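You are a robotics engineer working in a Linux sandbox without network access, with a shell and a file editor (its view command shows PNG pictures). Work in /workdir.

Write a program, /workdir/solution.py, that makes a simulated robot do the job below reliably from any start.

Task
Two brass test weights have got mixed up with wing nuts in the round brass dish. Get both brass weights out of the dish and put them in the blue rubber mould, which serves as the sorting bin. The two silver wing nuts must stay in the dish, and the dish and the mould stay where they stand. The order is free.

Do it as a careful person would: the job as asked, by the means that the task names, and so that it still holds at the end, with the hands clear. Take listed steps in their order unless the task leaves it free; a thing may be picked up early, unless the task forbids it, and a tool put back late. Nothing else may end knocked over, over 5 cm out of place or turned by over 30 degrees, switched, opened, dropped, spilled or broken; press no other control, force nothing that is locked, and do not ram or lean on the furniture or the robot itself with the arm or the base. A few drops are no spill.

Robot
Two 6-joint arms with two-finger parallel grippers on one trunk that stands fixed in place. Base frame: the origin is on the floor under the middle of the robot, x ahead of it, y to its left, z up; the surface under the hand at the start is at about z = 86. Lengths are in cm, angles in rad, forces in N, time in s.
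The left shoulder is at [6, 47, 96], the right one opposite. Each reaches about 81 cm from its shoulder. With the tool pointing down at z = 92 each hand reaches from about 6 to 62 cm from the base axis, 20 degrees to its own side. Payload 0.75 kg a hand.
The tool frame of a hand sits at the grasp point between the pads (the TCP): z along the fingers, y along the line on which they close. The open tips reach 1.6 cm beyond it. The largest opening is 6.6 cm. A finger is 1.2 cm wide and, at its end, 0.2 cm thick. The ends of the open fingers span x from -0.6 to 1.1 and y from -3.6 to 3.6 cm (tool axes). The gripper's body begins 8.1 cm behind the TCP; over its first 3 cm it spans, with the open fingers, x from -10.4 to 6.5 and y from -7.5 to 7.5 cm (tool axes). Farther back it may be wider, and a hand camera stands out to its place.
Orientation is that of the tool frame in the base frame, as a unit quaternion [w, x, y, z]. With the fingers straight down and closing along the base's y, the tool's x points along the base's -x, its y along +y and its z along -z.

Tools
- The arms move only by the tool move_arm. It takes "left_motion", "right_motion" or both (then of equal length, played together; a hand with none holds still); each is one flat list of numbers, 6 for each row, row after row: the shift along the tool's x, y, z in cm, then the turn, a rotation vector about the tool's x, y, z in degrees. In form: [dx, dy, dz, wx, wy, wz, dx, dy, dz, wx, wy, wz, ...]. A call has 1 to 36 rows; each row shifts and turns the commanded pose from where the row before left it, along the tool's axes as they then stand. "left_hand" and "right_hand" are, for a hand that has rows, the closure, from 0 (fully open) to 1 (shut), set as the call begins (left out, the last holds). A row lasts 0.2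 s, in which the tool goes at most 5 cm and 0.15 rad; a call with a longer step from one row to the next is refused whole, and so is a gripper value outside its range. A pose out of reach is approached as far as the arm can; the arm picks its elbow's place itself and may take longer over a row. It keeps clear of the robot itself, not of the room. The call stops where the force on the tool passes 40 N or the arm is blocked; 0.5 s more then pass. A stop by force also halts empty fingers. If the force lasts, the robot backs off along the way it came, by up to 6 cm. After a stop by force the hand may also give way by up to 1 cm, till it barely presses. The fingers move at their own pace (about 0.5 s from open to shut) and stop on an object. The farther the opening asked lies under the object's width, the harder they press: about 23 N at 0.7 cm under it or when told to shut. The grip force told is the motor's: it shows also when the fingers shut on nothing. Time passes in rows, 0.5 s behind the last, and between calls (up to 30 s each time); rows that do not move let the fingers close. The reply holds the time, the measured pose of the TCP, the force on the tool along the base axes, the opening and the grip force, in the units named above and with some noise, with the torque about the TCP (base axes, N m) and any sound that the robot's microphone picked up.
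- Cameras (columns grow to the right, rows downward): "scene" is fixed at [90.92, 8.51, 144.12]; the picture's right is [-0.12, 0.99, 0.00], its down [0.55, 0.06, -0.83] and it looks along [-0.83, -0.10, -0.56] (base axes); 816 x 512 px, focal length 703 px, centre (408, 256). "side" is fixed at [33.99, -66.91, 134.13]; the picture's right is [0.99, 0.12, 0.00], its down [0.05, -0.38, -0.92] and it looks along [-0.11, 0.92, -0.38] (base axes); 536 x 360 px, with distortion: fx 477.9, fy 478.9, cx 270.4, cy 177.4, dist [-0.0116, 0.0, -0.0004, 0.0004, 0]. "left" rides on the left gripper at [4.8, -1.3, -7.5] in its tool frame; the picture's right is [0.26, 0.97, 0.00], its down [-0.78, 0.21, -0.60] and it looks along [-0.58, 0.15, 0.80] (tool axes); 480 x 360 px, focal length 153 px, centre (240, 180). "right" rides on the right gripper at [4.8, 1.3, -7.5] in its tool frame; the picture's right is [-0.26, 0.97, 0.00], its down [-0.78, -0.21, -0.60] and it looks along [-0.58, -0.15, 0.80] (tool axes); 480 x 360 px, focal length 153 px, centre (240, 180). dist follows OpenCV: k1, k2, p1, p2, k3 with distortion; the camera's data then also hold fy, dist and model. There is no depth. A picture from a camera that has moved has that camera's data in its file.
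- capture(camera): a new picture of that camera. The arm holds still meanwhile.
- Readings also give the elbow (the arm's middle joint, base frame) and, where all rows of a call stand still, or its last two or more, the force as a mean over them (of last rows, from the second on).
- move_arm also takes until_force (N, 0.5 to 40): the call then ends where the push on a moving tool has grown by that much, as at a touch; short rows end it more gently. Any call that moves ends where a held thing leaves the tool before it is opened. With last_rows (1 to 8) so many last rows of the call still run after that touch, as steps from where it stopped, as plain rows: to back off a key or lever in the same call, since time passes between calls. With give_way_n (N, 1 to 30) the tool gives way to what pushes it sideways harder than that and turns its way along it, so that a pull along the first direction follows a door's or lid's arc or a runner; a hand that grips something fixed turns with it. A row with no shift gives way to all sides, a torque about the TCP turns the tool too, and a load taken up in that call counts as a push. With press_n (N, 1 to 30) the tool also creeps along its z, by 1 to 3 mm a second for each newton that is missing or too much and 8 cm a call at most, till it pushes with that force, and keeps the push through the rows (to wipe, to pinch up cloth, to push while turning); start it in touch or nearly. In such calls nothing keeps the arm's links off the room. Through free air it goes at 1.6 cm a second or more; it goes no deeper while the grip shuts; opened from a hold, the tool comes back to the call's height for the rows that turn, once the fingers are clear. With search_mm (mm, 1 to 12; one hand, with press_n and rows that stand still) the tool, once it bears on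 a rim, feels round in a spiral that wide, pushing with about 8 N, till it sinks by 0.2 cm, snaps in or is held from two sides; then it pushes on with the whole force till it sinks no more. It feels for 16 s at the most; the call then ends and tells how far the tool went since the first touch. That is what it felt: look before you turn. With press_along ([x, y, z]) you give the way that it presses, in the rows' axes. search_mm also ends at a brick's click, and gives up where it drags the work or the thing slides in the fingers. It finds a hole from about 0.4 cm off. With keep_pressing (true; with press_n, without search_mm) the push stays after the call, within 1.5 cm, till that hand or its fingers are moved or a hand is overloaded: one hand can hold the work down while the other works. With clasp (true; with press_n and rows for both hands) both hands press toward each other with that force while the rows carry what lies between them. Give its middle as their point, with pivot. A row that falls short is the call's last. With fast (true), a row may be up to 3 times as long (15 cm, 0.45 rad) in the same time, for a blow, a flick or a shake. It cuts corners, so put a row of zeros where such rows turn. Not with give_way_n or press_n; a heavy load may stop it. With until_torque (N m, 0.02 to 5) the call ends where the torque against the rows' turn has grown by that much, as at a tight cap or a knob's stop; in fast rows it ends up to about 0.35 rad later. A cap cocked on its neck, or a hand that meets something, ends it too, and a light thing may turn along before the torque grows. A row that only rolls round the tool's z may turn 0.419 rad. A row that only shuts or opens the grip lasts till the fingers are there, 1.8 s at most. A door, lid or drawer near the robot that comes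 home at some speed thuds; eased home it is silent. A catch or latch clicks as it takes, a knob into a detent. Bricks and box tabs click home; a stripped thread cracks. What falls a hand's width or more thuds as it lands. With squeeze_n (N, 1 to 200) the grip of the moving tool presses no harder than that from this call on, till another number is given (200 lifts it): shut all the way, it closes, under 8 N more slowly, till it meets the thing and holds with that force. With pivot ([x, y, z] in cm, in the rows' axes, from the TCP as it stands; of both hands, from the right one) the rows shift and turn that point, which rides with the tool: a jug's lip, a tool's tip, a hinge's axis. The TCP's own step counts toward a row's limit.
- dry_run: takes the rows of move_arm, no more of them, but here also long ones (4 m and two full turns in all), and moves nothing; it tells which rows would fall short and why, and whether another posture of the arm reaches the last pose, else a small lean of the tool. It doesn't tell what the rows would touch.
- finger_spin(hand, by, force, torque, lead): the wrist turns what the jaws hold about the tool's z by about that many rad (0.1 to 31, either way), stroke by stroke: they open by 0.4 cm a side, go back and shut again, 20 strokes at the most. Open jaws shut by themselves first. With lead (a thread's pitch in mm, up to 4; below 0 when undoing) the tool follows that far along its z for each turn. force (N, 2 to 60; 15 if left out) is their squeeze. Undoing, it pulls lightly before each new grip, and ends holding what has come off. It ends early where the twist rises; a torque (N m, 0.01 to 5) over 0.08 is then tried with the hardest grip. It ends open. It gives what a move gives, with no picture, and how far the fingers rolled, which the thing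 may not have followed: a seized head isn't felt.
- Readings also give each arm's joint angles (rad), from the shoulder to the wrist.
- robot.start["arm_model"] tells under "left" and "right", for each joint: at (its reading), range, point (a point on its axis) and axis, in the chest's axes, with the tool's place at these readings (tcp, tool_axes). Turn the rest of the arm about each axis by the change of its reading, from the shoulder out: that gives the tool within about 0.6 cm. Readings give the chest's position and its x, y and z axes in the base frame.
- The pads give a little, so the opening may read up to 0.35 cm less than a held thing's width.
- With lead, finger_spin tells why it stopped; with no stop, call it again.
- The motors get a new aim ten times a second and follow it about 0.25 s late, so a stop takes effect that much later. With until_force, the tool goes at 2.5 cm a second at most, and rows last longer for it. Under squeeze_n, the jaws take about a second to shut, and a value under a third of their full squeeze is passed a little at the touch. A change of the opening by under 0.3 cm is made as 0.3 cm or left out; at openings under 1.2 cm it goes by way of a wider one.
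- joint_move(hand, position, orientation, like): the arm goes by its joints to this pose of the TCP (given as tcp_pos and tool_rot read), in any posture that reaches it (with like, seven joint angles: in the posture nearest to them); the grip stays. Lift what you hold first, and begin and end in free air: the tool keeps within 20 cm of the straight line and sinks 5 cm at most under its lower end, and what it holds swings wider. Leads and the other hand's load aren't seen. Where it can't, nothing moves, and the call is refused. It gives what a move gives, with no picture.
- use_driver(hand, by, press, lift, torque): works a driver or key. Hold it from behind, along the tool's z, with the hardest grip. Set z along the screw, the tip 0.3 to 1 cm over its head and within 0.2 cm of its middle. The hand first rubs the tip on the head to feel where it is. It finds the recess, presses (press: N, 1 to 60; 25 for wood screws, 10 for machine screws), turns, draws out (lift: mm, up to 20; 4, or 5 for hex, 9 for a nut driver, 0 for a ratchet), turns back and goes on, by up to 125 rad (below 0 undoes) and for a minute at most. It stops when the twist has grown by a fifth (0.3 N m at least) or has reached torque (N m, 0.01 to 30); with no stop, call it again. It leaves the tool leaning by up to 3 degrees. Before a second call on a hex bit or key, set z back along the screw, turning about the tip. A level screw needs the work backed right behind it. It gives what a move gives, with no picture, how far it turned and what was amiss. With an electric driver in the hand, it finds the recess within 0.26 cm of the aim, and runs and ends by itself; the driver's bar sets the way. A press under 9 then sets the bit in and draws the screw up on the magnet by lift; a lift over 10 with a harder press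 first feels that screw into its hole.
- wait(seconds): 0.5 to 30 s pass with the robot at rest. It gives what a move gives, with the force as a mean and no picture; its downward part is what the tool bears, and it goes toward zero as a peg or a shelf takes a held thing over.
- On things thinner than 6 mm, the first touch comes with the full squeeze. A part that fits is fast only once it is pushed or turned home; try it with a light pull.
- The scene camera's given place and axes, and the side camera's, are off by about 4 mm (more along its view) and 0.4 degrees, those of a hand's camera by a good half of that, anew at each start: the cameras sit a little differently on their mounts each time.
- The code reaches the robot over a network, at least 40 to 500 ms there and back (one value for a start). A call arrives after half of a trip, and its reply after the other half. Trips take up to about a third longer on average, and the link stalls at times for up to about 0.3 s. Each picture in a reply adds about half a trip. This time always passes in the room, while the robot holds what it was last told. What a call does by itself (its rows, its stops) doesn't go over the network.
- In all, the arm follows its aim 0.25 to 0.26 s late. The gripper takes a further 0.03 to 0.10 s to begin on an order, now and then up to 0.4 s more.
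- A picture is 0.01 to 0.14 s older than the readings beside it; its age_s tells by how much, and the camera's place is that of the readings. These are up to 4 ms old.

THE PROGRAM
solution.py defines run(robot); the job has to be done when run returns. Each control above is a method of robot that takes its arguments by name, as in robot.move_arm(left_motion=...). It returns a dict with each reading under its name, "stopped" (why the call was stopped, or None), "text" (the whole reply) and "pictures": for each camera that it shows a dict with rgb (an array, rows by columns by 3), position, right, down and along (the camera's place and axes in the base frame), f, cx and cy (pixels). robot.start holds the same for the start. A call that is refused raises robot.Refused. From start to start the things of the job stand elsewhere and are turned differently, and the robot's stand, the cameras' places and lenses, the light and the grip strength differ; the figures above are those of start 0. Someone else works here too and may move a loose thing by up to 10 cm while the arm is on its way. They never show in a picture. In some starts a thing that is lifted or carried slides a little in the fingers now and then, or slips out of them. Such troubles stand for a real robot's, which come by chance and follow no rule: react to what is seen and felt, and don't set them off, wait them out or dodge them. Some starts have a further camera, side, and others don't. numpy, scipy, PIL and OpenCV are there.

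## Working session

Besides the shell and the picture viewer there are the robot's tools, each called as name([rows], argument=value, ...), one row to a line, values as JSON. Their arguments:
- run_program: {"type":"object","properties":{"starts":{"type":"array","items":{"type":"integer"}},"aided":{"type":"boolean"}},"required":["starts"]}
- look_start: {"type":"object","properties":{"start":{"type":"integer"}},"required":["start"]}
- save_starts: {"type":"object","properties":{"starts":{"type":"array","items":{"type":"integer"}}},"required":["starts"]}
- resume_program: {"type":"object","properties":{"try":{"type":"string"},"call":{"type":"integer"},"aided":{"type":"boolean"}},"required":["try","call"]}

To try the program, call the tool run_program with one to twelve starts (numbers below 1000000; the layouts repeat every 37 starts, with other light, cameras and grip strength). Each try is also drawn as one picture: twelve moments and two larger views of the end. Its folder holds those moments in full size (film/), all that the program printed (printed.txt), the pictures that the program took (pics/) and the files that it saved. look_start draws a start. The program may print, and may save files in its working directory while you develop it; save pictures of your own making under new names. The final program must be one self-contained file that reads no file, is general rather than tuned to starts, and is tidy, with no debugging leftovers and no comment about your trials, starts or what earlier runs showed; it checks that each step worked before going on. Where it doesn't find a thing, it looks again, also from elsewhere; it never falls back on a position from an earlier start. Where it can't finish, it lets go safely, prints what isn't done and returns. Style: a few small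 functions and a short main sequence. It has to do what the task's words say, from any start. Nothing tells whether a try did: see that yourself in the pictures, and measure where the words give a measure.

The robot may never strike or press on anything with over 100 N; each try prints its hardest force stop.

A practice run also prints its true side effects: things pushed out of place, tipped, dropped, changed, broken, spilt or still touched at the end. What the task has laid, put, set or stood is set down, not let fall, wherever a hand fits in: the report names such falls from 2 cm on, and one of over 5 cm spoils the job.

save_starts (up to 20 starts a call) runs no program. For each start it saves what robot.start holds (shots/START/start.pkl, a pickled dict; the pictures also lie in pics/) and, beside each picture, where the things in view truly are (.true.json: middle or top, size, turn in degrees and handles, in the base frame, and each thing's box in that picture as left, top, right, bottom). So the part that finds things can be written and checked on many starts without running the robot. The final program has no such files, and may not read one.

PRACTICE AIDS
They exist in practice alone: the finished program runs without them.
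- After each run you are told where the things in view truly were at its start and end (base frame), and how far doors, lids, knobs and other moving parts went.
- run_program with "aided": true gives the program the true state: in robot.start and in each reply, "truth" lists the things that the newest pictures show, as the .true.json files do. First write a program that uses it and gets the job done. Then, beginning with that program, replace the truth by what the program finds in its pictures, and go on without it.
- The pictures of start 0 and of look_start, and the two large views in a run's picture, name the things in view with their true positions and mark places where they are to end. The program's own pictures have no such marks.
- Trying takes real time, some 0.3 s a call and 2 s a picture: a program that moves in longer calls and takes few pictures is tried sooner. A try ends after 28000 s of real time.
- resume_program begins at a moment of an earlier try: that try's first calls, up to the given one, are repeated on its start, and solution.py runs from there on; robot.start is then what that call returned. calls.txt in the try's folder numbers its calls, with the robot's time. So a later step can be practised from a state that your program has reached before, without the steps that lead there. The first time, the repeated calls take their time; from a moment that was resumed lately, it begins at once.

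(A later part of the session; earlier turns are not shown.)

run_program(starts=[38,42,43,46,48,49,56,60,64,67,72,87])

```text
start 38: the program ran to its end; ended at 186 s after 108 calls; force stops 0; side effects: none; picture: runs/029_start38/film.png
truly, at the start (base frame, cm): middle test weight middle [46.0, -12.5, 88.0], turned -4.0 degrees; soap mould middle [59.2, 6.1, 88.5], turned -153.0 degrees; large test weight middle [40.7, -16.2, 88.2], turned -4.0 degrees; brass dish middle [43.3, -14.3, 88.9], turned -4.0 degrees; wing nut middle [45.6, -17.0, 87.2], turned -4.0 degrees; wing nut middle [41.0, -11.7, 87.2], turned -4.0 degrees; workshop rag middle [47.6, -37.4, 86.1], its own corners [[39.7, -46.2, 86.1], [54.4, -46.6, 86.1], [55.2, -29.0, 86.1], [40.4, -28.5, 86.2]], 100% lying open; diesel injector middle [53.7, 23.0, 92.5], turned -4.0 degrees; diesel injector middle [54.0, 27.0, 92.5], turned -4.0 degrees; vice crank middle [30.8, -59.6, 94.3], turned to 0.0 degrees (shut 0.0, open 360.0); blow booth door middle [68.3, -41.4, 97.7], turned to 0.0 degrees (shut 0.0, open 105.0); diesel injector middle [54.3, 31.0, 92.5], turned -4.0 degrees; bench vice jaw middle [42.2, -60.4, 94.3], slid to 0.0 (shut 0.0, open 5.6); injector rack middle [54.2, 29.0, 88.0], turned -4.0 degrees; diesel injector middle [54.6, 35.0, 92.5], turned -4.0 degrees
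truly, at the end (base frame, cm): middle test weight middle [59.2, 3.9, 88.1], turned 18.0 degrees; soap mould middle [59.3, 6.0, 88.5], turned -153.0 degrees; large test weight middle [56.5, 5.9, 88.3], turned -114.0 degrees; vice crank middle [30.8, -59.6, 94.3], turned to 0.0 degrees (shut 0.0, open 360.0); workshop rag middle [47.6, -37.4, 86.1], its own corners [[39.7, -46.2, 86.1], [54.4, -46.6, 86.1], [55.2, -29.0, 86.1], [40.4, -28.5, 86.2]], 100% lying open; brass dish middle [43.3, -14.3, 88.9], turned -4.0 degrees; wing nut middle [45.6, -17.0, 87.2], turned -4.0 degrees; diesel injector middle [54.3, 31.0, 92.5], turned -4.0 degrees; diesel injector middle [54.0, 27.0, 92.5], turned -4.0 degrees; diesel injector middle [54.6, 35.0, 92.5], turned -4.0 degrees; wing nut middle [41.0, -11.7, 87.2], turned -4.0 degrees; diesel injector middle [53.7, 23.0, 92.5], turned -4.0 degrees; bench vice jaw middle [42.2, -60.4, 94.3], slid to 0.0 (shut 0.0, open 5.6); injector rack middle [54.2, 29.0, 88.0], turned -4.0 degrees; rusty pipe nipple middle [54.6, 48.8, 87.3], turned 86.0 degrees; rusty coach bolt middle [54.5, 54.5, 86.9], turned 86.0 degrees
truly, parts that move: vice crank turns from 0 (shut) to 360 (open) degrees: 0 at the start, 0 to 0 on the way, 0 at the end; blow booth door turns from 0 (shut) to 105 (open) degrees: 0 at the start, 0 to 0 on the way, 0 at the end; bench vice jaw slides from 0 (shut) to 56 (open) mm: 0 at the start, 0 to 0 on the way, 0 at the end; battery charger switch turns from 0 (shut) to 70 (open) degrees: -0 at the start, -0 to -0 on the way, -0 at the end; injector tester pump lever turns from 0 (shut) to 40 (open) degrees: -0 at the start, -0 to -0 on the way, -0 at the end; pressure pipe union turns from 0 (shut) to 85 (open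) degrees: 85 at the start, 85 to 85 on the way, 85 at the end; gauge valve turns from 0 (shut) to 90 (open) degrees: 0 at the start, 0 to 0 on the way, 0 at the end
Both weights are in the mould.

start 42: the program ran to its end; ended at 145 s after 81 calls; force stops 0; side effects: none; picture: runs/029_start42/film.png
truly, at the start (base frame, cm): middle test weight middle [46.9, -7.1, 88.0], turned -6.0 degrees; soap mould middle [54.2, 3.6, 88.5], turned 163.0 degrees; large test weight middle [41.6, -10.6, 88.2], turned -6.0 degrees; wing nut middle [42.0, -6.1, 87.2], turned -6.0 degrees; diesel injector middle [48.5, 22.8, 92.5], turned -6.0 degrees; brass dish middle [44.2, -8.8, 88.9], turned -6.0 degrees; wing nut middle [46.5, -11.6, 87.2], turned -6.0 degrees; diesel injector middle [48.9, 26.8, 92.5], turned -6.0 degrees; workshop rag middle [40.6, -37.4, 86.1], its own corners [[32.4, -45.9, 86.1], [47.1, -46.8, 86.1], [48.4, -29.2, 86.1], [33.6, -28.3, 86.2]], 100% lying open; diesel injector middle [49.3, 30.8, 92.5], turned -6.0 degrees; injector rack middle [49.1, 28.8, 88.0], turned -6.0 degrees; diesel injector middle [49.7, 34.7, 92.5], turned -6.0 degrees; blow booth door middle [61.1, -42.0, 97.7], turned to 0.0 degrees (shut 0.0, open 105.0); vice crank middle [23.1, -59.1, 94.3], turned to 0.0 degrees (shut 0.0, open 360.0)
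truly, at the end (base frame, cm): middle test weight middle [56.7, 4.8, 88.1], turned 27.0 degrees; soap mould middle [54.2, 3.6, 88.5], turned 163.0 degrees; large test weight middle [51.7, 4.4, 88.3], turned 33.0 degrees; workshop rag middle [40.6, -37.4, 86.1], its own corners [[32.4, -45.9, 86.1], [47.1, -46.8, 86.1], [48.4, -29.2, 86.1], [33.6, -28.3, 86.2]], 100% lying open; vice crank middle [23.1, -59.1, 94.3], turned to 0.0 degrees (shut 0.0, open 360.0); diesel injector middle [49.3, 30.8, 92.5], turned -6.0 degrees; diesel injector middle [48.9, 26.8, 92.5], turned -6.0 degrees; diesel injector middle [49.7, 34.7, 92.5], turned -6.0 degrees; diesel injector middle [48.5, 22.8, 92.5], turned -6.0 degrees; bench vice jaw middle [34.5, -60.2, 94.3], slid to 0.0 (shut 0.0, open 5.6); injector rack middle [49.1, 28.8, 88.0], turned -6.0 degrees; rusty pipe nipple middle [50.1, 48.6, 87.3], turned 84.0 degrees; wing nut middle [46.5, -11.6, 87.2], turned -6.0 degrees; brass dish middle [44.2, -8.8, 88.9], turned -6.0 degrees; wing nut middle [42.0, -6.1, 87.2], turned -6.0 degrees; blow booth door middle [61.1, -42.0, 97.7], turned to 0.0 degrees (shut 0.0, open 105.0)
truly, parts that move: blow booth door turns from 0 (shut) to 105 (open) degrees: 0 at the start, 0 to 0 on the way, 0 at the end; vice crank turns from 0 (shut) to 360 (open) degrees: 0 at the start, 0 to 0 on the way, 0 at the end; bench vice jaw slides from 0 (shut) to 56 (open) mm: 0 at the start, 0 to 0 on the way, 0 at the end; battery charger switch turns from 0 (shut) to 70 (open) degrees: -0 at the start, -0 to -0 on the way, -0 at the end; injector tester pump lever turns from 0 (shut) to 40 (open) degrees: -0 at the start, -0 to -0 on the way, -0 at the end; pressure pipe union turns from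 0 (shut) to 85 (open) degrees: 85 at the start, 85 to 85 on the way, 85 at the end; gauge valve turns from 0 (shut) to 90 (open) degrees: 0 at the start, 0 to 0 on the way, 0 at the end
Both weights are in the mould.

start 43: the program ran to its end; ended at 156 s after 108 calls; force stops 0; side effects: none; picture: runs/029_start43/film.png
truly, at the start (base frame, cm): middle test weight middle [48.9, -13.0, 88.0], turned -4.0 degrees; soap mould middle [49.3, -0.2, 88.5], turned 0.0 degrees; large test weight middle [43.7, -16.7, 88.2], turned -4.0 degrees; brass dish middle [46.3, -14.8, 88.9], turned -4.0 degrees; wing nut middle [44.0, -12.2, 87.2], turned -4.0 degrees; wing nut middle [48.6, -17.5, 87.2], turned -4.0 degrees; workshop rag middle [47.2, -37.6, 86.1], its own corners [[39.3, -46.4, 86.1], [54.1, -46.9, 86.1], [54.8, -29.2, 86.1], [40.1, -28.8, 86.2]], 100% lying open; diesel injector middle [53.4, 22.7, 92.5], turned -4.0 degrees; vice crank middle [30.5, -59.8, 94.3], turned to 0.0 degrees (shut 0.0, open 360.0); diesel injector middle [53.7, 26.7, 92.5], turned -4.0 degrees; bench vice jaw middle [41.8, -60.6, 94.3], slid to 0.0 (shut 0.0, open 5.6); diesel injector middle [54.0, 30.7, 92.5], turned -4.0 degrees; injector rack middle [53.9, 28.7, 88.0], turned -4.0 degrees; blow booth door middle [67.9, -41.7, 97.7], turned to 0.0 degrees (shut 0.0, open 105.0); diesel injector middle [54.3, 34.7, 92.5], turned -4.0 degrees
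truly, at the end (base frame, cm): middle test weight middle [51.3, 0.7, 87.6], turned -20.0 degrees; soap mould middle [49.3, -0.2, 88.5], turned 0.0 degrees; large test weight middle [46.6, -0.3, 88.3], turned 14.0 degrees; vice crank middle [30.5, -59.8, 94.3], turned to 0.0 degrees (shut 0.0, open 360.0); workshop rag middle [47.2, -37.6, 86.1], its own corners [[39.3, -46.4, 86.1], [54.1, -46.9, 86.1], [54.8, -29.2, 86.1], [40.1, -28.8, 86.2]], 100% lying open; diesel injector middle [54.0, 30.7, 92.5], turned -4.0 degrees; diesel injector middle [54.3, 34.7, 92.5], turned -4.0 degrees; diesel injector middle [53.7, 26.7, 92.5], turned -4.0 degrees; wing nut middle [43.6, -13.7, 87.2], turned -3.0 degrees; diesel injector middle [53.4, 22.7, 92.5], turned -4.0 degrees; brass dish middle [46.3, -14.8, 88.9], turned -4.0 degrees; wing nut middle [48.6, -17.5, 87.2], turned -4.0 degrees; bench vice jaw middle [41.8, -60.6, 94.3], slid to 0.0 (shut 0.0, open 5.6); injector rack middle [53.9, 28.7, 88.0], turned -4.0 degrees; rusty pipe nipple middle [54.3, 48.5, 87.3], turned 86.0 degrees; rusty coach bolt middle [54.2, 54.3, 86.9], turned 86.0 degrees
truly, parts that move: vice crank turns from 0 (shut) to 360 (open) degrees: 0 at the start, 0 to 0 on the way, 0 at the end; bench vice jaw slides from 0 (shut) to 56 (open) mm: 0 at the start, 0 to 0 on the way, 0 at the end; blow booth door turns from 0 (shut) to 105 (open) degrees: 0 at the start, 0 to 0 on the way, 0 at the end; battery charger switch turns from 0 (shut) to 70 (open) degrees: -0 at the start, -0 to -0 on the way, -0 at the end; injector tester pump lever turns from 0 (shut) to 40 (open) degrees: -0 at the start, -0 to -0 on the way, -0 at the end
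Looking again: the weight slipped out.
Both weights are in the mould.

start 46: the program ran to its end; ended at 180 s after 92 calls; force stops 0; side effects: none; picture: runs/029_start46/film.png
truly, at the start (base frame, cm): middle test weight middle [43.4, -13.0, 88.0], turned -6.0 degrees; soap mould middle [54.1, -1.1, 88.5], turned -96.0 degrees; large test weight middle [38.0, -16.5, 88.2], turned -6.0 degrees; brass dish middle [40.7, -14.7, 88.9], turned -6.0 degrees; wing nut middle [42.9, -17.5, 87.2], turned -6.0 degrees; wing nut middle [38.5, -12.0, 87.2], turned -6.0 degrees; workshop rag middle [40.5, -37.5, 86.1], its own corners [[32.4, -46.0, 86.1], [47.1, -47.0, 86.1], [48.4, -29.3, 86.1], [33.7, -28.4, 86.2]], 100% lying open; diesel injector middle [48.6, 22.6, 92.5], turned -6.0 degrees; diesel injector middle [49.1, 26.6, 92.5], turned -6.0 degrees; blow booth door middle [61.1, -42.2, 97.7], turned to 0.0 degrees (shut 0.0, open 105.0); diesel injector middle [49.5, 30.6, 92.5], turned -6.0 degrees; injector rack middle [49.3, 28.6, 88.0], turned -6.0 degrees; bench vice jaw middle [34.4, -60.3, 94.3], slid to 0.0 (shut 0.0, open 5.6); diesel injector middle [49.9, 34.6, 92.5], turned -6.0 degrees; vice crank middle [23.1, -59.1, 94.3], turned to 0.0 degrees (shut 0.0, open 360.0); battery charger switch middle [69.5, -17.7, 90.5], turned to -0.0 degrees (shut 0.0, open 70.0)
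truly, at the end (base frame, cm): middle test weight middle [55.7, -2.4, 88.1], turned -21.0 degrees; soap mould middle [54.1, -1.1, 88.5], turned -96.0 degrees; large test weight middle [54.8, 1.3, 88.3], turned -6.0 degrees; workshop rag middle [40.5, -37.5, 86.1], its own corners [[32.4, -46.0, 86.1], [47.1, -47.0, 86.1], [48.4, -29.3, 86.1], [33.7, -28.4, 86.2]], 100% lying open; vice crank middle [23.1, -59.1, 94.3], turned to 0.0 degrees (shut 0.0, open 360.0); diesel injector middle [49.5, 30.6, 92.5], turned -6.0 degrees; diesel injector middle [49.1, 26.6, 92.5], turned -6.0 degrees; diesel injector middle [49.9, 34.6, 92.5], turned -6.0 degrees; diesel injector middle [48.6, 22.6, 92.5], turned -6.0 degrees; brass dish middle [40.7, -14.7, 88.9], turned -6.0 degrees; wing nut middle [42.9, -17.5, 87.2], turned -6.0 degrees; bench vice jaw middle [34.4, -60.3, 94.3], slid to 0.0 (shut 0.0, open 5.6); wing nut middle [38.5, -12.0, 87.2], turned -6.0 degrees; injector rack middle [49.3, 28.6, 88.0], turned -6.0 degrees; rusty pipe nipple middle [50.3, 48.4, 87.3], turned 84.0 degrees; blow booth door middle [61.1, -42.2, 97.7], turned to 0.0 degrees (shut 0.0, open 105.0)
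truly, parts that move: blow booth door turns from 0 (shut) to 105 (open) degrees: 0 at the start, 0 to 0 on the way, 0 at the end; bench vice jaw slides from 0 (shut) to 56 (open) mm: 0 at the start, 0 to 0 on the way, 0 at the end; vice crank turns from 0 (shut) to 360 (open) degrees: 0 at the start, 0 to 0 on the way, 0 at the end; battery charger switch turns from 0 (shut) to 70 (open) degrees: -0 at the start, -0 to -0 on the way, -0 at the end; injector tester pump lever turns from 0 (shut) to 40 (open) degrees: -0 at the start, -0 to -0 on the way, -0 at the end; pressure pipe union turns from 0 (shut) to 85 (open) degrees: 85 at the start, 85 to 85 on the way, 85 at the end; gauge valve turns from 0 (shut) to 90 (open) degrees: 0 at the start, 0 to 0 on the way, 0 at the end
Looking again: the large weight is no longer where it was.
Both weights are in the mould.

start 48: the program ran to its end; ended at 259 s after 157 calls; force stops 0; side effects: none; picture: runs/029_start48/film.png
truly, at the start (base frame, cm): middle test weight middle [42.2, -15.9, 88.0], turned -1.0 degrees; soap mould middle [50.6, 3.9, 88.5], turned 96.0 degrees; large test weight middle [37.2, -19.8, 88.2], turned -1.0 degrees; wing nut middle [37.2, -15.3, 87.2], turned -1.0 degrees; diesel injector middle [46.8, 20.1, 92.5], turned -1.0 degrees; brass dish middle [39.7, -17.8, 88.9], turned -1.0 degrees; wing nut middle [42.2, -20.4, 87.2], turned -1.0 degrees; diesel injector middle [46.9, 24.1, 92.5], turned -1.0 degrees; workshop rag middle [44.2, -40.5, 86.1], its own corners [[36.8, -49.8, 86.1], [51.6, -49.4, 86.1], [51.3, -31.7, 86.1], [36.5, -32.1, 86.2]], 100% lying open; diesel injector middle [46.9, 28.1, 92.5], turned -1.0 degrees; injector rack middle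 [46.9, 26.1, 88.0], turned -1.0 degrees; diesel injector middle [47.0, 32.1, 92.5], turned -1.0 degrees; blow booth door middle [65.1, -43.3, 97.7], turned to 0.0 degrees (shut 0.0, open 105.0); vice crank middle [28.7, -63.7, 94.3], turned to 0.0 degrees (shut 0.0, open 360.0); bench vice jaw middle [40.1, -63.8, 94.3], slid to 0.0 (shut 0.0, open 5.6)
truly, at the end (base frame, cm): middle test weight middle [52.1, 1.5, 88.1], turned -3.0 degrees; soap mould middle [50.8, 4.0, 88.5], turned 96.0 degrees; large test weight middle [52.4, 5.7, 88.3], turned 72.0 degrees; diesel injector middle [47.0, 32.1, 92.5], turned -1.0 degrees; diesel injector middle [46.9, 28.1, 92.5], turned -1.0 degrees; diesel injector middle [46.9, 24.1, 92.5], turned -1.0 degrees; brass dish middle [39.7, -17.8, 88.9], turned -1.0 degrees; diesel injector middle [46.8, 20.1, 92.5], turned -1.0 degrees; wing nut middle [37.2, -15.3, 87.2], turned -1.0 degrees; wing nut middle [42.2, -20.4, 87.2], turned -1.0 degrees; workshop rag middle [44.2, -40.5, 86.1], its own corners [[36.8, -49.8, 86.1], [51.6, -49.4, 86.1], [51.3, -31.7, 86.1], [36.5, -32.1, 86.2]], 100% lying open; injector rack middle [46.9, 26.1, 88.0], turned -1.0 degrees; rusty pipe nipple middle [46.2, 45.9, 87.3], turned 89.0 degrees; vice crank middle [28.7, -63.7, 94.3], turned to 0.0 degrees (shut 0.0, open 360.0); rusty coach bolt middle [45.7, 51.6, 86.9], turned 89.0 degrees; bench vice jaw middle [40.1, -63.8, 94.3], slid to 0.0 (shut 0.0, open 5.6)
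truly, parts that move: blow booth door turns from 0 (shut) to 105 (open) degrees: 0 at the start, 0 to 0 on the way, 0 at the end; vice crank turns from 0 (shut) to 360 (open) degrees: 0 at the start, 0 to 0 on the way, 0 at the end; bench vice jaw slides from 0 (shut) to 56 (open) mm: 0 at the start, 0 to 0 on the way, 0 at the end; battery charger switch turns from 0 (shut) to 70 (open) degrees: -0 at the start, -0 to -0 on the way, -0 at the end; injector tester pump lever turns from 0 (shut) to 40 (open) degrees: -0 at the start, -0 to -0 on the way, -0 at the end; pressure pipe union turns from 0 (shut) to 85 (open) degrees: 85 at the start, 85 to 85 on the way, 85 at the end
Looking again: the small weight is no longer where it was.
Both weights are in the mould.

start 49: the program ran to its end; ended at 213 s after 115 calls; force stops 0; side effects: none; picture: runs/029_start49/film.png
truly, at the start (base frame, cm): middle test weight middle [56.5, -5.4, 88.0], turned 7.0 degrees; soap mould middle [57.7, 5.5, 88.5], turned -166.0 degrees; large test weight middle [52.0, -10.0, 88.2], turned 7.0 degrees; diesel injector middle [41.2, 29.0, 92.5], turned 7.0 degrees; diesel injector middle [40.8, 33.0, 92.5], turned 7.0 degrees; wing nut middle [51.5, -5.5, 87.2], turned 7.0 degrees; brass dish middle [54.3, -7.7, 88.9], turned 7.0 degrees; diesel injector middle [40.3, 36.9, 92.5], turned 7.0 degrees; workshop rag middle [46.7, -31.5, 86.1], its own corners [[40.6, -41.6, 86.1], [55.1, -39.2, 86.1], [52.5, -21.8, 86.1], [37.9, -24.1, 86.2]], 100% lying open; wing nut middle [57.1, -9.9, 87.2], turned 7.0 degrees; injector rack middle [40.5, 34.9, 88.0], turned 7.0 degrees; diesel injector middle [39.8, 40.9, 92.5], turned 7.0 degrees
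truly, at the end (base frame, cm): middle test weight middle [60.5, 4.4, 88.1], turned 24.0 degrees; soap mould middle [57.7, 5.4, 88.5], turned -166.0 degrees; large test weight middle [55.3, 4.6, 88.3], turned 9.0 degrees; diesel injector middle [40.8, 33.0, 92.5], turned 7.0 degrees; diesel injector middle [40.3, 36.9, 92.5], turned 7.0 degrees; diesel injector middle [41.2, 29.0, 92.5], turned 7.0 degrees; diesel injector middle [39.8, 40.9, 92.5], turned 7.0 degrees; injector rack middle [40.5, 34.9, 88.0], turned 7.0 degrees; vice crank middle [34.4, -56.4, 94.3], turned to 0.0 degrees (shut 0.0, open 360.0); workshop rag middle [46.7, -31.5, 86.1], its own corners [[40.6, -41.6, 86.1], [55.1, -39.2, 86.1], [52.5, -21.8, 86.1], [37.9, -24.1, 86.2]], 100% lying open; rusty pipe nipple middle [37.2, 54.5, 87.3], turned 97.0 degrees; bench vice jaw middle [45.7, -55.1, 94.3], slid to 0.0 (shut 0.0, open 5.6); injector tester pump lever middle [67.5, 30.1, 109.9], turned to -0.0 degrees (shut 0.0, open 40.0); wing nut middle [51.5, -5.5, 87.2], turned 7.0 degrees; brass dish middle [54.3, -7.7, 88.9], turned 7.0 degrees; blow booth door middle [67.7, -31.5, 97.7], turned to 0.0 degrees (shut 0.0, open 105.0)
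truly, parts that move: injector tester pump lever turns from 0 (shut) to 40 (open) degrees: -0 at the start, -0 to -0 on the way, -0 at the end; vice crank turns from 0 (shut) to 360 (open) degrees: 0 at the start, 0 to 0 on the way, 0 at the end; bench vice jaw slides from 0 (shut) to 56 (open) mm: 0 at the start, 0 to 0 on the way, 0 at the end; battery charger switch turns from 0 (shut) to 70 (open) degrees: -0 at the start, -0 to -0 on the way, -0 at the end; blow booth door turns from 0 (shut) to 105 (open) degrees: 0 at the start, 0 to 0 on the way, 0 at the end; pressure pipe union turns from 0 (shut) to 85 (open) degrees: 85 at the start, 85 to 85 on the way, 85 at the end; gauge valve turns from 0 (shut) to 90 (open) degrees: 0 at the start, 0 to 0 on the way, 0 at the end; blow booth air valve turns from 0 (shut) to 90 (open) degrees: 0 at the start, 0 to 0 on the way, 0 at the end
Looking again: the small weight is no longer where it was.
Both weights are in the mould.

start 56: the program ran to its end; ended at 177 s after 108 calls; force stops 0; side effects: none; picture: runs/029_start56/film.png
truly, at the start (base frame, cm): middle test weight middle [57.9, -5.4, 88.0], turned -1.0 degrees; soap mould middle [59.0, 6.5, 88.5], turned -164.0 degrees; large test weight middle [52.9, -9.3, 88.2], turned -1.0 degrees; workshop rag middle [49.1, -30.0, 86.1], its own corners [[41.8, -39.2, 86.1], [56.5, -38.8, 86.1], [56.2, -21.1, 86.1], [41.4, -21.6, 86.2]], 100% lying open; wing nut middle [52.9, -4.8, 87.2], turned -1.0 degrees; brass dish middle [55.4, -7.4, 88.9], turned -1.0 degrees; wing nut middle [57.9, -9.9, 87.2], turned -1.0 degrees; diesel injector middle [51.6, 30.7, 92.5], turned -1.0 degrees; diesel injector middle [51.7, 34.7,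 92.5], turned -1.0 degrees; vice crank middle [33.7, -53.1, 94.3], turned to 0.0 degrees (shut 0.0, open 360.0); diesel injector middle [51.7, 38.7, 92.5], turned -1.0 degrees; injector rack middle [51.7, 36.7, 88.0], turned -1.0 degrees; bench vice jaw middle [45.1, -53.3, 94.3], slid to 0.0 (shut 0.0, open 5.6); blow booth door middle [70.0, -32.7, 97.7], turned to 0.0 degrees (shut 0.0, open 105.0); diesel injector middle [51.8, 42.7, 92.5], turned -1.0 degrees
truly, at the end (base frame, cm): middle test weight middle [61.7, 5.5, 88.1], turned 3.0 degrees; soap mould middle [59.0, 6.5, 88.5], turned -164.0 degrees; large test weight middle [56.5, 5.3, 88.3], turned 8.0 degrees; vice crank middle [33.7, -53.1, 94.3], turned to 0.0 degrees (shut 0.0, open 360.0); diesel injector middle [51.7, 34.7, 92.5], turned -1.0 degrees; diesel injector middle [51.6, 30.7, 92.5], turned -1.0 degrees; diesel injector middle [51.7, 38.7, 92.5], turned -1.0 degrees; diesel injector middle [51.8, 42.7, 92.5], turned -1.0 degrees; bench vice jaw middle [45.1, -53.3, 94.3], slid to 0.0 (shut 0.0, open 5.6); workshop rag middle [49.1, -30.0, 86.1], its own corners [[41.8, -39.2, 86.1], [56.5, -38.8, 86.1], [56.2, -21.1, 86.1], [41.4, -21.6, 86.2]], 100% lying open; injector rack middle [51.7, 36.7, 88.0], turned -1.0 degrees; rusty pipe nipple middle [50.9, 56.5, 87.3], turned 89.0 degrees; rusty coach bolt middle [50.4, 62.2, 86.9], turned 90.0 degrees
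truly, parts that move: vice crank turns from 0 (shut) to 360 (open) degrees: 0 at the start, 0 to 0 on the way, 0 at the end; bench vice jaw slides from 0 (shut) to 56 (open) mm: 0 at the start, 0 to 0 on the way, 0 at the end; blow booth door turns from 0 (shut) to 105 (open) degrees: 0 at the start, 0 to 0 on the way, 0 at the end; battery charger switch turns from 0 (shut) to 70 (open) degrees: -0 at the start, -0 to -0 on the way, -0 at the end; injector tester pump lever turns from 0 (shut) to 40 (open) degrees: -0 at the start, -0 to -0 on the way, -0 at the end; pressure pipe union turns from 0 (shut) to 85 (open) degrees: 85 at the start, 85 to 85 on the way, 85 at the end
Both weights are in the mould.

start 60: the program ran to its end; ended at 328 s after 203 calls; force stops 0; side effects: wing nuts was pushed out of place; picture: runs/029_start60/film.png
truly, at the start (base frame, cm): middle test weight middle [41.8, -14.1, 88.0], turned -7.0 degrees; soap mould middle [48.5, -0.4, 88.5], turned 107.0 degrees; large test weight middle [36.4, -17.5, 88.2], turned -7.0 degrees; diesel injector middle [49.0, 33.3, 92.5], turned -7.0 degrees; brass dish middle [39.1, -15.8, 88.9], turned -7.0 degrees; rusty pipe nipple middle [49.7, 47.2, 87.3], turned 83.0 degrees; wing nut middle [41.3, -18.6, 87.2], turned -7.0 degrees; rusty coach bolt middle [49.8, 52.9, 86.9], turned 83.0 degrees; wing nut middle [36.9, -13.0, 87.2], turned -7.0 degrees; diesel injector middle [48.6, 29.4, 92.5], turned -7.0 degrees; workshop rag middle [38.7, -38.6, 86.1], its own corners [[30.4, -47.0, 86.1], [45.1, -48.2, 86.1], [46.7, -30.5, 86.1], [32.0, -29.4, 86.2]], 100% lying open; rusty hinge strap middle [51.1, 59.3, 86.4], turned 83.0 degrees; diesel injector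 middle [48.1, 25.4, 92.5], turned -7.0 degrees; injector rack middle [48.3, 27.4, 88.0], turned -7.0 degrees; diesel injector middle [47.6, 21.4, 92.5], turned -7.0 degrees; blow booth door middle [59.2, -43.6, 97.7], turned to 0.0 degrees (shut 0.0, open 105.0)
truly, at the end (base frame, cm): middle test weight middle [49.2, 2.5, 88.1], turned -123.0 degrees; soap mould middle [48.5, -0.4, 88.5], turned 107.0 degrees; large test weight middle [49.3, -2.0, 87.8], turned -73.0 degrees; workshop rag middle [38.7, -38.6, 86.1], its own corners [[30.4, -47.0, 86.1], [45.1, -48.2, 86.1], [46.7, -30.5, 86.1], [32.0, -29.4, 86.2]], 100% lying open; diesel injector middle [48.6, 29.4, 92.5], turned -7.0 degrees; diesel injector middle [49.0, 33.3, 92.5], turned -7.0 degrees; diesel injector middle [48.1, 25.4, 92.5], turned -7.0 degrees; vice crank middle [20.9, -60.0, 94.3], turned to 0.0 degrees (shut 0.0, open 360.0); brass dish middle [39.0, -16.6, 88.9], turned 3.0 degrees; diesel injector middle [47.6, 21.4, 92.5], turned -7.0 degrees; wing nut middle [35.8, -14.2, 87.2], turned 169.0 degrees; wing nut middle [41.8, -19.3, 87.2], turned 2.0 degrees; bench vice jaw middle [32.2, -61.3, 94.3], slid to 0.0 (shut 0.0, open 5.6); injector rack middle [48.3, 27.4, 88.0], turned -7.0 degrees; rusty pipe nipple middle [49.7, 47.2, 87.3], turned 83.0 degrees; blow booth door middle [59.2, -43.6, 97.7], turned to 0.0 degrees (shut 0.0, open 105.0)
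truly, parts that move: blow booth door turns from 0 (shut) to 105 (open) degrees: 0 at the start, 0 to 0 on the way, 0 at the end; battery charger switch turns from 0 (shut) to 70 (open) degrees: -0 at the start, -0 to -0 on the way, -0 at the end; vice crank turns from 0 (shut) to 360 (open) degrees: 0 at the start, 0 to 0 on the way, 0 at the end; bench vice jaw slides from 0 (shut) to 56 (open) mm: 0 at the start, 0 to 0 on the way, 0 at the end; injector tester pump lever turns from 0 (shut) to 40 (open) degrees: -0 at the start, -0 to -0 on the way, -0 at the end; pressure pipe union turns from 0 (shut) to 85 (open) degrees: 85 at the start, 85 to 85 on the way, 85 at the end
Looking again: the weight slipped out.
Looking again: the weight slipped out.
Looking again: the small weight is no longer where it was.
Both weights are in the mould.

start 64: the program ran to its end; ended at 111 s after 79 calls; force stops 0; side effects: none; picture: runs/029_start64/film.png
truly, at the start (base frame, cm): middle test weight middle [53.0, -14.3, 88.0], turned -3.0 degrees; soap mould middle [45.1, 4.0, 88.5], turned 108.0 degrees; large test weight middle [47.8, -18.1, 88.2], turned -3.0 degrees; wing nut middle [48.0, -13.6, 87.2], turned -3.0 degrees; brass dish middle [50.4, -16.2, 88.9], turned -3.0 degrees; wing nut middle [52.8, -18.8, 87.2], turned -3.0 degrees; workshop rag middle [48.7, -35.7, 86.1], its own corners [[41.0, -44.7, 86.1], [55.8, -44.8, 86.1], [56.0, -27.1, 86.1], [41.3, -27.1, 86.2]], 100% lying open; diesel injector middle [53.3, 24.8, 92.5], turned -3.0 degrees; diesel injector middle [53.5, 28.8, 92.5], turned -3.0 degrees; diesel injector middle [53.7, 32.8, 92.5], turned -3.0 degrees; injector rack middle [53.6, 30.8, 88.0], turned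 -3.0 degrees; vice crank middle [32.5, -58.3, 94.3], turned to 0.0 degrees (shut 0.0, open 360.0); diesel injector middle [53.9, 36.8, 92.5], turned -3.0 degrees
truly, at the end (base frame, cm): middle test weight middle [45.8, 6.9, 88.1], turned 14.0 degrees; soap mould middle [45.1, 4.0, 88.5], turned 108.0 degrees; large test weight middle [46.2, 2.5, 88.3], turned -19.0 degrees; vice crank middle [32.5, -58.3, 94.3], turned to 0.0 degrees (shut 0.0, open 360.0); workshop rag middle [48.7, -35.7, 86.1], its own corners [[41.0, -44.7, 86.1], [55.8, -44.8, 86.1], [56.0, -27.1, 86.1], [41.3, -27.1, 86.2]], 100% lying open; diesel injector middle [53.5, 28.8, 92.5], turned -3.0 degrees; diesel injector middle [53.7, 32.8, 92.5], turned -3.0 degrees; diesel injector middle [53.3, 24.8, 92.5], turned -3.0 degrees; diesel injector middle [53.9, 36.8, 92.5], turned -3.0 degrees; bench vice jaw middle [43.8, -58.9, 94.3], slid to 0.0 (shut 0.0, open 5.6); injector rack middle [53.6, 30.8, 88.0], turned -3.0 degrees; brass dish middle [50.4, -16.2, 88.9], turned -3.0 degrees; wing nut middle [48.0, -13.6, 87.2], turned -3.0 degrees; wing nut middle [52.8, -18.8, 87.2], turned -3.0 degrees; rusty pipe nipple middle [53.6, 50.6, 87.3], turned 87.0 degrees; rusty coach bolt middle [53.3, 56.3, 86.9], turned 87.0 degrees
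truly, parts that move: vice crank turns from 0 (shut) to 360 (open) degrees: 0 at the start, 0 to 0 on the way, 0 at the end; bench vice jaw slides from 0 (shut) to 56 (open) mm: 0 at the start, 0 to 0 on the way, 0 at the end; blow booth door turns from 0 (shut) to 105 (open) degrees: 0 at the start, 0 to 0 on the way, 0 at the end; battery charger switch turns from 0 (shut) to 70 (open) degrees: -0 at the start, -0 to -0 on the way, -0 at the end; injector tester pump lever turns from 0 (shut) to 40 (open) degrees: -0 at the start, -0 to -0 on the way, -0 at the end
Both weights are in the mould.

start 67: the program ran to its end; ended at 158 s after 100 calls; force stops 0; side effects: none; picture: runs/029_start67/film.png
truly, at the start (base frame, cm): middle test weight middle [53.4, -8.3, 88.0], turned -1.0 degrees; soap mould middle [51.7, 4.4, 88.5], turned 85.0 degrees; large test weight middle [48.3, -12.2, 88.2], turned -1.0 degrees; workshop rag middle [44.9, -32.8, 86.1], its own corners [[37.5, -42.0, 86.1], [52.3, -41.7, 86.1], [52.0, -24.0, 86.1], [37.3, -24.4, 86.2]], 100% lying open; diesel injector middle [47.8, 27.8, 92.5], turned -1.0 degrees; wing nut middle [48.4, -7.7, 87.2], turned -1.0 degrees; brass dish middle [50.8, -10.3, 88.9], turned -1.0 degrees; wing nut middle [53.3, -12.8, 87.2], turned -1.0 degrees; diesel injector middle [47.9, 31.8, 92.5], turned -1.0 degrees; diesel injector middle [48.0, 35.8, 92.5], turned -1.0 degrees; vice crank middle [29.4, -55.9, 94.3], turned to 0.0 degrees (shut 0.0, open 360.0); injector rack middle [47.9, 33.8, 88.0], turned -1.0 degrees; bench vice jaw middle [40.7, -56.1, 94.3], slid to 0.0 (shut 0.0, open 5.6); diesel injector middle [48.0, 39.8, 92.5], turned -1.0 degrees; blow booth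 door middle [65.8, -35.7, 97.7], turned to 0.0 degrees (shut 0.0, open 105.0)
truly, at the end (base frame, cm): middle test weight middle [53.0, 5.9, 88.1], turned 58.0 degrees; soap mould middle [51.7, 4.4, 88.5], turned 85.0 degrees; large test weight middle [52.3, 2.1, 88.3], turned 8.0 degrees; vice crank middle [29.4, -55.9, 94.3], turned to 0.0 degrees (shut 0.0, open 360.0); diesel injector middle [47.9, 31.8, 92.5], turned -1.0 degrees; diesel injector middle [48.0, 35.8, 92.5], turned -1.0 degrees; diesel injector middle [47.8, 27.8, 92.5], turned -1.0 degrees; diesel injector middle [48.0, 39.8, 92.5], turned -1.0 degrees; workshop rag middle [44.9, -32.8, 86.1], its own corners [[37.5, -42.0, 86.1], [52.3, -41.7, 86.1], [52.0, -24.0, 86.1], [37.3, -24.4, 86.2]], 100% lying open; injector rack middle [47.9, 33.8, 88.0], turned -1.0 degrees; bench vice jaw middle [40.7, -56.1, 94.3], slid to 0.0 (shut 0.0, open 5.6); rusty pipe nipple middle [47.3, 53.6, 87.3], turned 89.0 degrees; rusty coach bolt middle [46.8, 59.3, 86.9], turned 89.0 degrees; brass dish middle [50.8, -10.3, 88.9], turned -1.0 degrees; wing nut middle [48.4, -7.7, 87.2], turned -1.0 degrees; wing nut middle [53.3, -12.8, 87.2], turned -1.0 degrees
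truly, parts that move: vice crank turns from 0 (shut) to 360 (open) degrees: 0 at the start, 0 to 0 on the way, 0 at the end; bench vice jaw slides from 0 (shut) to 56 (open) mm: 0 at the start, 0 to 0 on the way, 0 at the end; blow booth door turns from 0 (shut) to 105 (open) degrees: 0 at the start, 0 to 0 on the way, 0 at the end; battery charger switch turns from 0 (shut) to 70 (open) degrees: -0 at the start, -0 to -0 on the way, -0 at the end; injector tester pump lever turns from 0 (shut) to 40 (open) degrees: -0 at the start, -0 to -0 on the way, -0 at the end; pressure pipe union turns from 0 (shut) to 85 (open) degrees: 85 at the start, 85 to 85 on the way, 85 at the end; gauge valve turns from 0 (shut) to 90 (open) degrees: 0 at the start, 0 to 0 on the way, 0 at the end
Both weights are in the mould.

start 72: the program ran to its end; ended at 128 s after 72 calls; force stops 0; side effects: none; picture: runs/029_start72/film.png
truly, at the start (base frame, cm): middle test weight middle [61.7, -14.4, 88.0], turned -6.0 degrees; soap mould middle [50.1, 4.6, 88.5], turned -53.0 degrees; large test weight middle [56.3, -17.8, 88.2], turned -6.0 degrees; workshop rag middle [39.3, -36.7, 86.1], its own corners [[31.0, -45.2, 86.1], [45.8, -46.2, 86.1], [47.1, -28.6, 86.1], [32.4, -27.6, 86.2]], 100% lying open; diesel injector middle [47.6, 23.4, 92.5], turned -6.0 degrees; blow booth door middle [59.8, -41.5, 97.7], turned to 0.0 degrees (shut 0.0, open 105.0); wing nut middle [56.8, -13.3, 87.2], turned -6.0 degrees; brass dish middle [59.0, -16.1, 88.9], turned -6.0 degrees; diesel injector middle [48.1, 27.4, 92.5], turned -6.0 degrees; wing nut middle [61.2, -18.8, 87.2], turned -6.0 degrees; bench vice jaw middle [33.0, -59.5, 94.3], slid to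 0.0 (shut 0.0, open 5.6); vice crank middle [21.7, -58.3, 94.3], turned to 0.0 degrees (shut 0.0, open 360.0); diesel injector middle [48.5, 31.3, 92.5], turned -6.0 degrees; injector rack middle [48.3, 29.3, 88.0], turned -6.0 degrees; battery charger switch middle [68.3, -17.1, 90.5], turned to -0.0 degrees (shut 0.0, open 70.0); diesel injector middle [48.9, 35.3, 92.5], turned -6.0 degrees
truly, at the end (base frame, cm): middle test weight middle [50.2, 6.8, 88.1], turned 10.0 degrees; soap mould middle [50.1, 4.6, 88.5], turned -53.0 degrees; large test weight middle [51.8, 1.8, 88.3], turned 2.0 degrees; workshop rag middle [39.3, -36.7, 86.1], its own corners [[31.0, -45.2, 86.1], [45.8, -46.2, 86.1], [47.1, -28.6, 86.1], [32.4, -27.6, 86.2]], 100% lying open; vice crank middle [21.7, -58.3, 94.3], turned to 0.0 degrees (shut 0.0, open 360.0); diesel injector middle [48.5, 31.3, 92.5], turned -6.0 degrees; diesel injector middle [48.1, 27.4, 92.5], turned -6.0 degrees; diesel injector middle [48.9, 35.3, 92.5], turned -6.0 degrees; diesel injector middle [47.6, 23.4, 92.5], turned -6.0 degrees; bench vice jaw middle [33.0, -59.5, 94.3], slid to 0.0 (shut 0.0, open 5.6); injector rack middle [48.3, 29.3, 88.0], turned -6.0 degrees; rusty pipe nipple middle [49.4, 49.1, 87.3], turned 84.0 degrees; blow booth door middle [59.8, -41.5, 97.7], turned to 0.0 degrees (shut 0.0, open 105.0); rusty coach bolt middle [49.5, 54.9, 86.9], turned 84.0 degrees; wing nut middle [56.8, -13.3, 87.2], turned -6.0 degrees; brass dish middle [59.0, -16.1, 88.9], turned -6.0 degrees
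truly, parts that move: blow booth door turns from 0 (shut) to 105 (open) degrees: 0 at the start, 0 to 0 on the way, 0 at the end; bench vice jaw slides from 0 (shut) to 56 (open) mm: 0 at the start, 0 to 0 on the way, 0 at the end; vice crank turns from 0 (shut) to 360 (open) degrees: 0 at the start, 0 to 0 on the way, 0 at the end; battery charger switch turns from 0 (shut) to 70 (open) degrees: -0 at the start, -0 to -0 on the way, -0 at the end; injector tester pump lever turns from 0 (shut) to 40 (open) degrees: -0 at the start, -0 to -0 on the way, -0 at the end; pressure pipe union turns from 0 (shut) to 85 (open) degrees: 85 at the start, 85 to 85 on the way, 85 at the end; gauge valve turns from 0 (shut) to 90 (open) degrees: 0 at the start, 0 to 0 on the way, 0 at the end
Both weights are in the mould.

start 87: the program ran to its end; ended at 111 s after 74 calls; force stops 0; side effects: none; picture: runs/029_start87/film.png
truly, at the start (base frame, cm): middle test weight middle [62.5, -15.7, 88.0], turned -6.0 degrees; soap mould middle [47.4, 0.6, 88.5], turned 61.0 degrees; large test weight middle [57.1, -19.2, 88.2], turned -6.0 degrees; diesel injector middle [50.3, 21.7, 92.5], turned -6.0 degrees; diesel injector middle [50.7, 25.6, 92.5], turned -6.0 degrees; workshop rag middle [42.7, -38.6, 86.1], its own corners [[34.6, -47.2, 86.1], [49.3, -48.0, 86.1], [50.5, -30.3, 86.1], [35.8, -29.5, 86.2]], 100% lying open; diesel injector middle [51.1, 29.6, 92.5], turned -6.0 degrees; injector rack middle [50.9, 27.6, 88.0], turned -6.0 degrees; diesel injector middle [51.5, 33.6, 92.5], turned -6.0 degrees; wing nut middle [57.6, -14.7, 87.2], turned -6.0 degrees; brass dish middle [59.8, -17.4, 88.9], turned -6.0 degrees; vice crank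 middle [25.4, -60.3, 94.3], turned to 0.0 degrees (shut 0.0, open 360.0); wing nut middle [62.1, -20.2, 87.2], turned -6.0 degrees; bench vice jaw middle [36.7, -61.4, 94.3], slid to 0.0 (shut 0.0, open 5.6); blow booth door middle [63.3, -43.1, 97.7], turned to 0.0 degrees (shut 0.0, open 105.0)
truly, at the end (base frame, cm): middle test weight middle [48.3, -0.2, 88.1], turned -30.0 degrees; soap mould middle [47.4, 0.6, 88.5], turned 61.0 degrees; large test weight middle [45.2, -2.6, 88.3], turned 8.0 degrees; workshop rag middle [42.7, -38.6, 86.1], its own corners [[34.6, -47.2, 86.1], [49.3, -48.0, 86.1], [50.5, -30.3, 86.1], [35.8, -29.5, 86.2]], 100% lying open; vice crank middle [25.4, -60.3, 94.3], turned to 0.0 degrees (shut 0.0, open 360.0); diesel injector middle [51.1, 29.6, 92.5], turned -6.0 degrees; diesel injector middle [51.5, 33.6, 92.5], turned -6.0 degrees; diesel injector middle [50.7, 25.6, 92.5], turned -6.0 degrees; diesel injector middle [50.3, 21.7, 92.5], turned -6.0 degrees; injector rack middle [50.9, 27.6, 88.0], turned -6.0 degrees; bench vice jaw middle [36.7, -61.4, 94.3], slid to 0.0 (shut 0.0, open 5.6); rusty pipe nipple middle [51.8, 47.4, 87.3], turned 84.0 degrees; rusty coach bolt middle [51.8, 53.2, 86.9], turned 85.0 degrees; blow booth door middle [63.3, -43.1, 97.7], turned to 0.0 degrees (shut 0.0, open 105.0); wing nut middle [57.6, -14.7, 87.2], turned -5.0 degrees; brass dish middle [59.8, -17.4, 88.9], turned -5.0 degrees
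truly, parts that move: vice crank turns from 0 (shut) to 360 (open) degrees: 0 at the start, 0 to 0 on the way, 0 at the end; bench vice jaw slides from 0 (shut) to 56 (open) mm: 0 at the start, 0 to 0 on the way, 0 at the end; blow booth door turns from 0 (shut) to 105 (open) degrees: 0 at the start, 0 to 0 on the way, 0 at the end; battery charger switch turns from 0 (shut) to 70 (open) degrees: -0 at the start, -0 to -0 on the way, -0 at the end; injector tester pump lever turns from 0 (shut) to 40 (open) degrees: -0 at the start, -0 to -0 on the way, -0 at the end
Both weights are in the mould.
```

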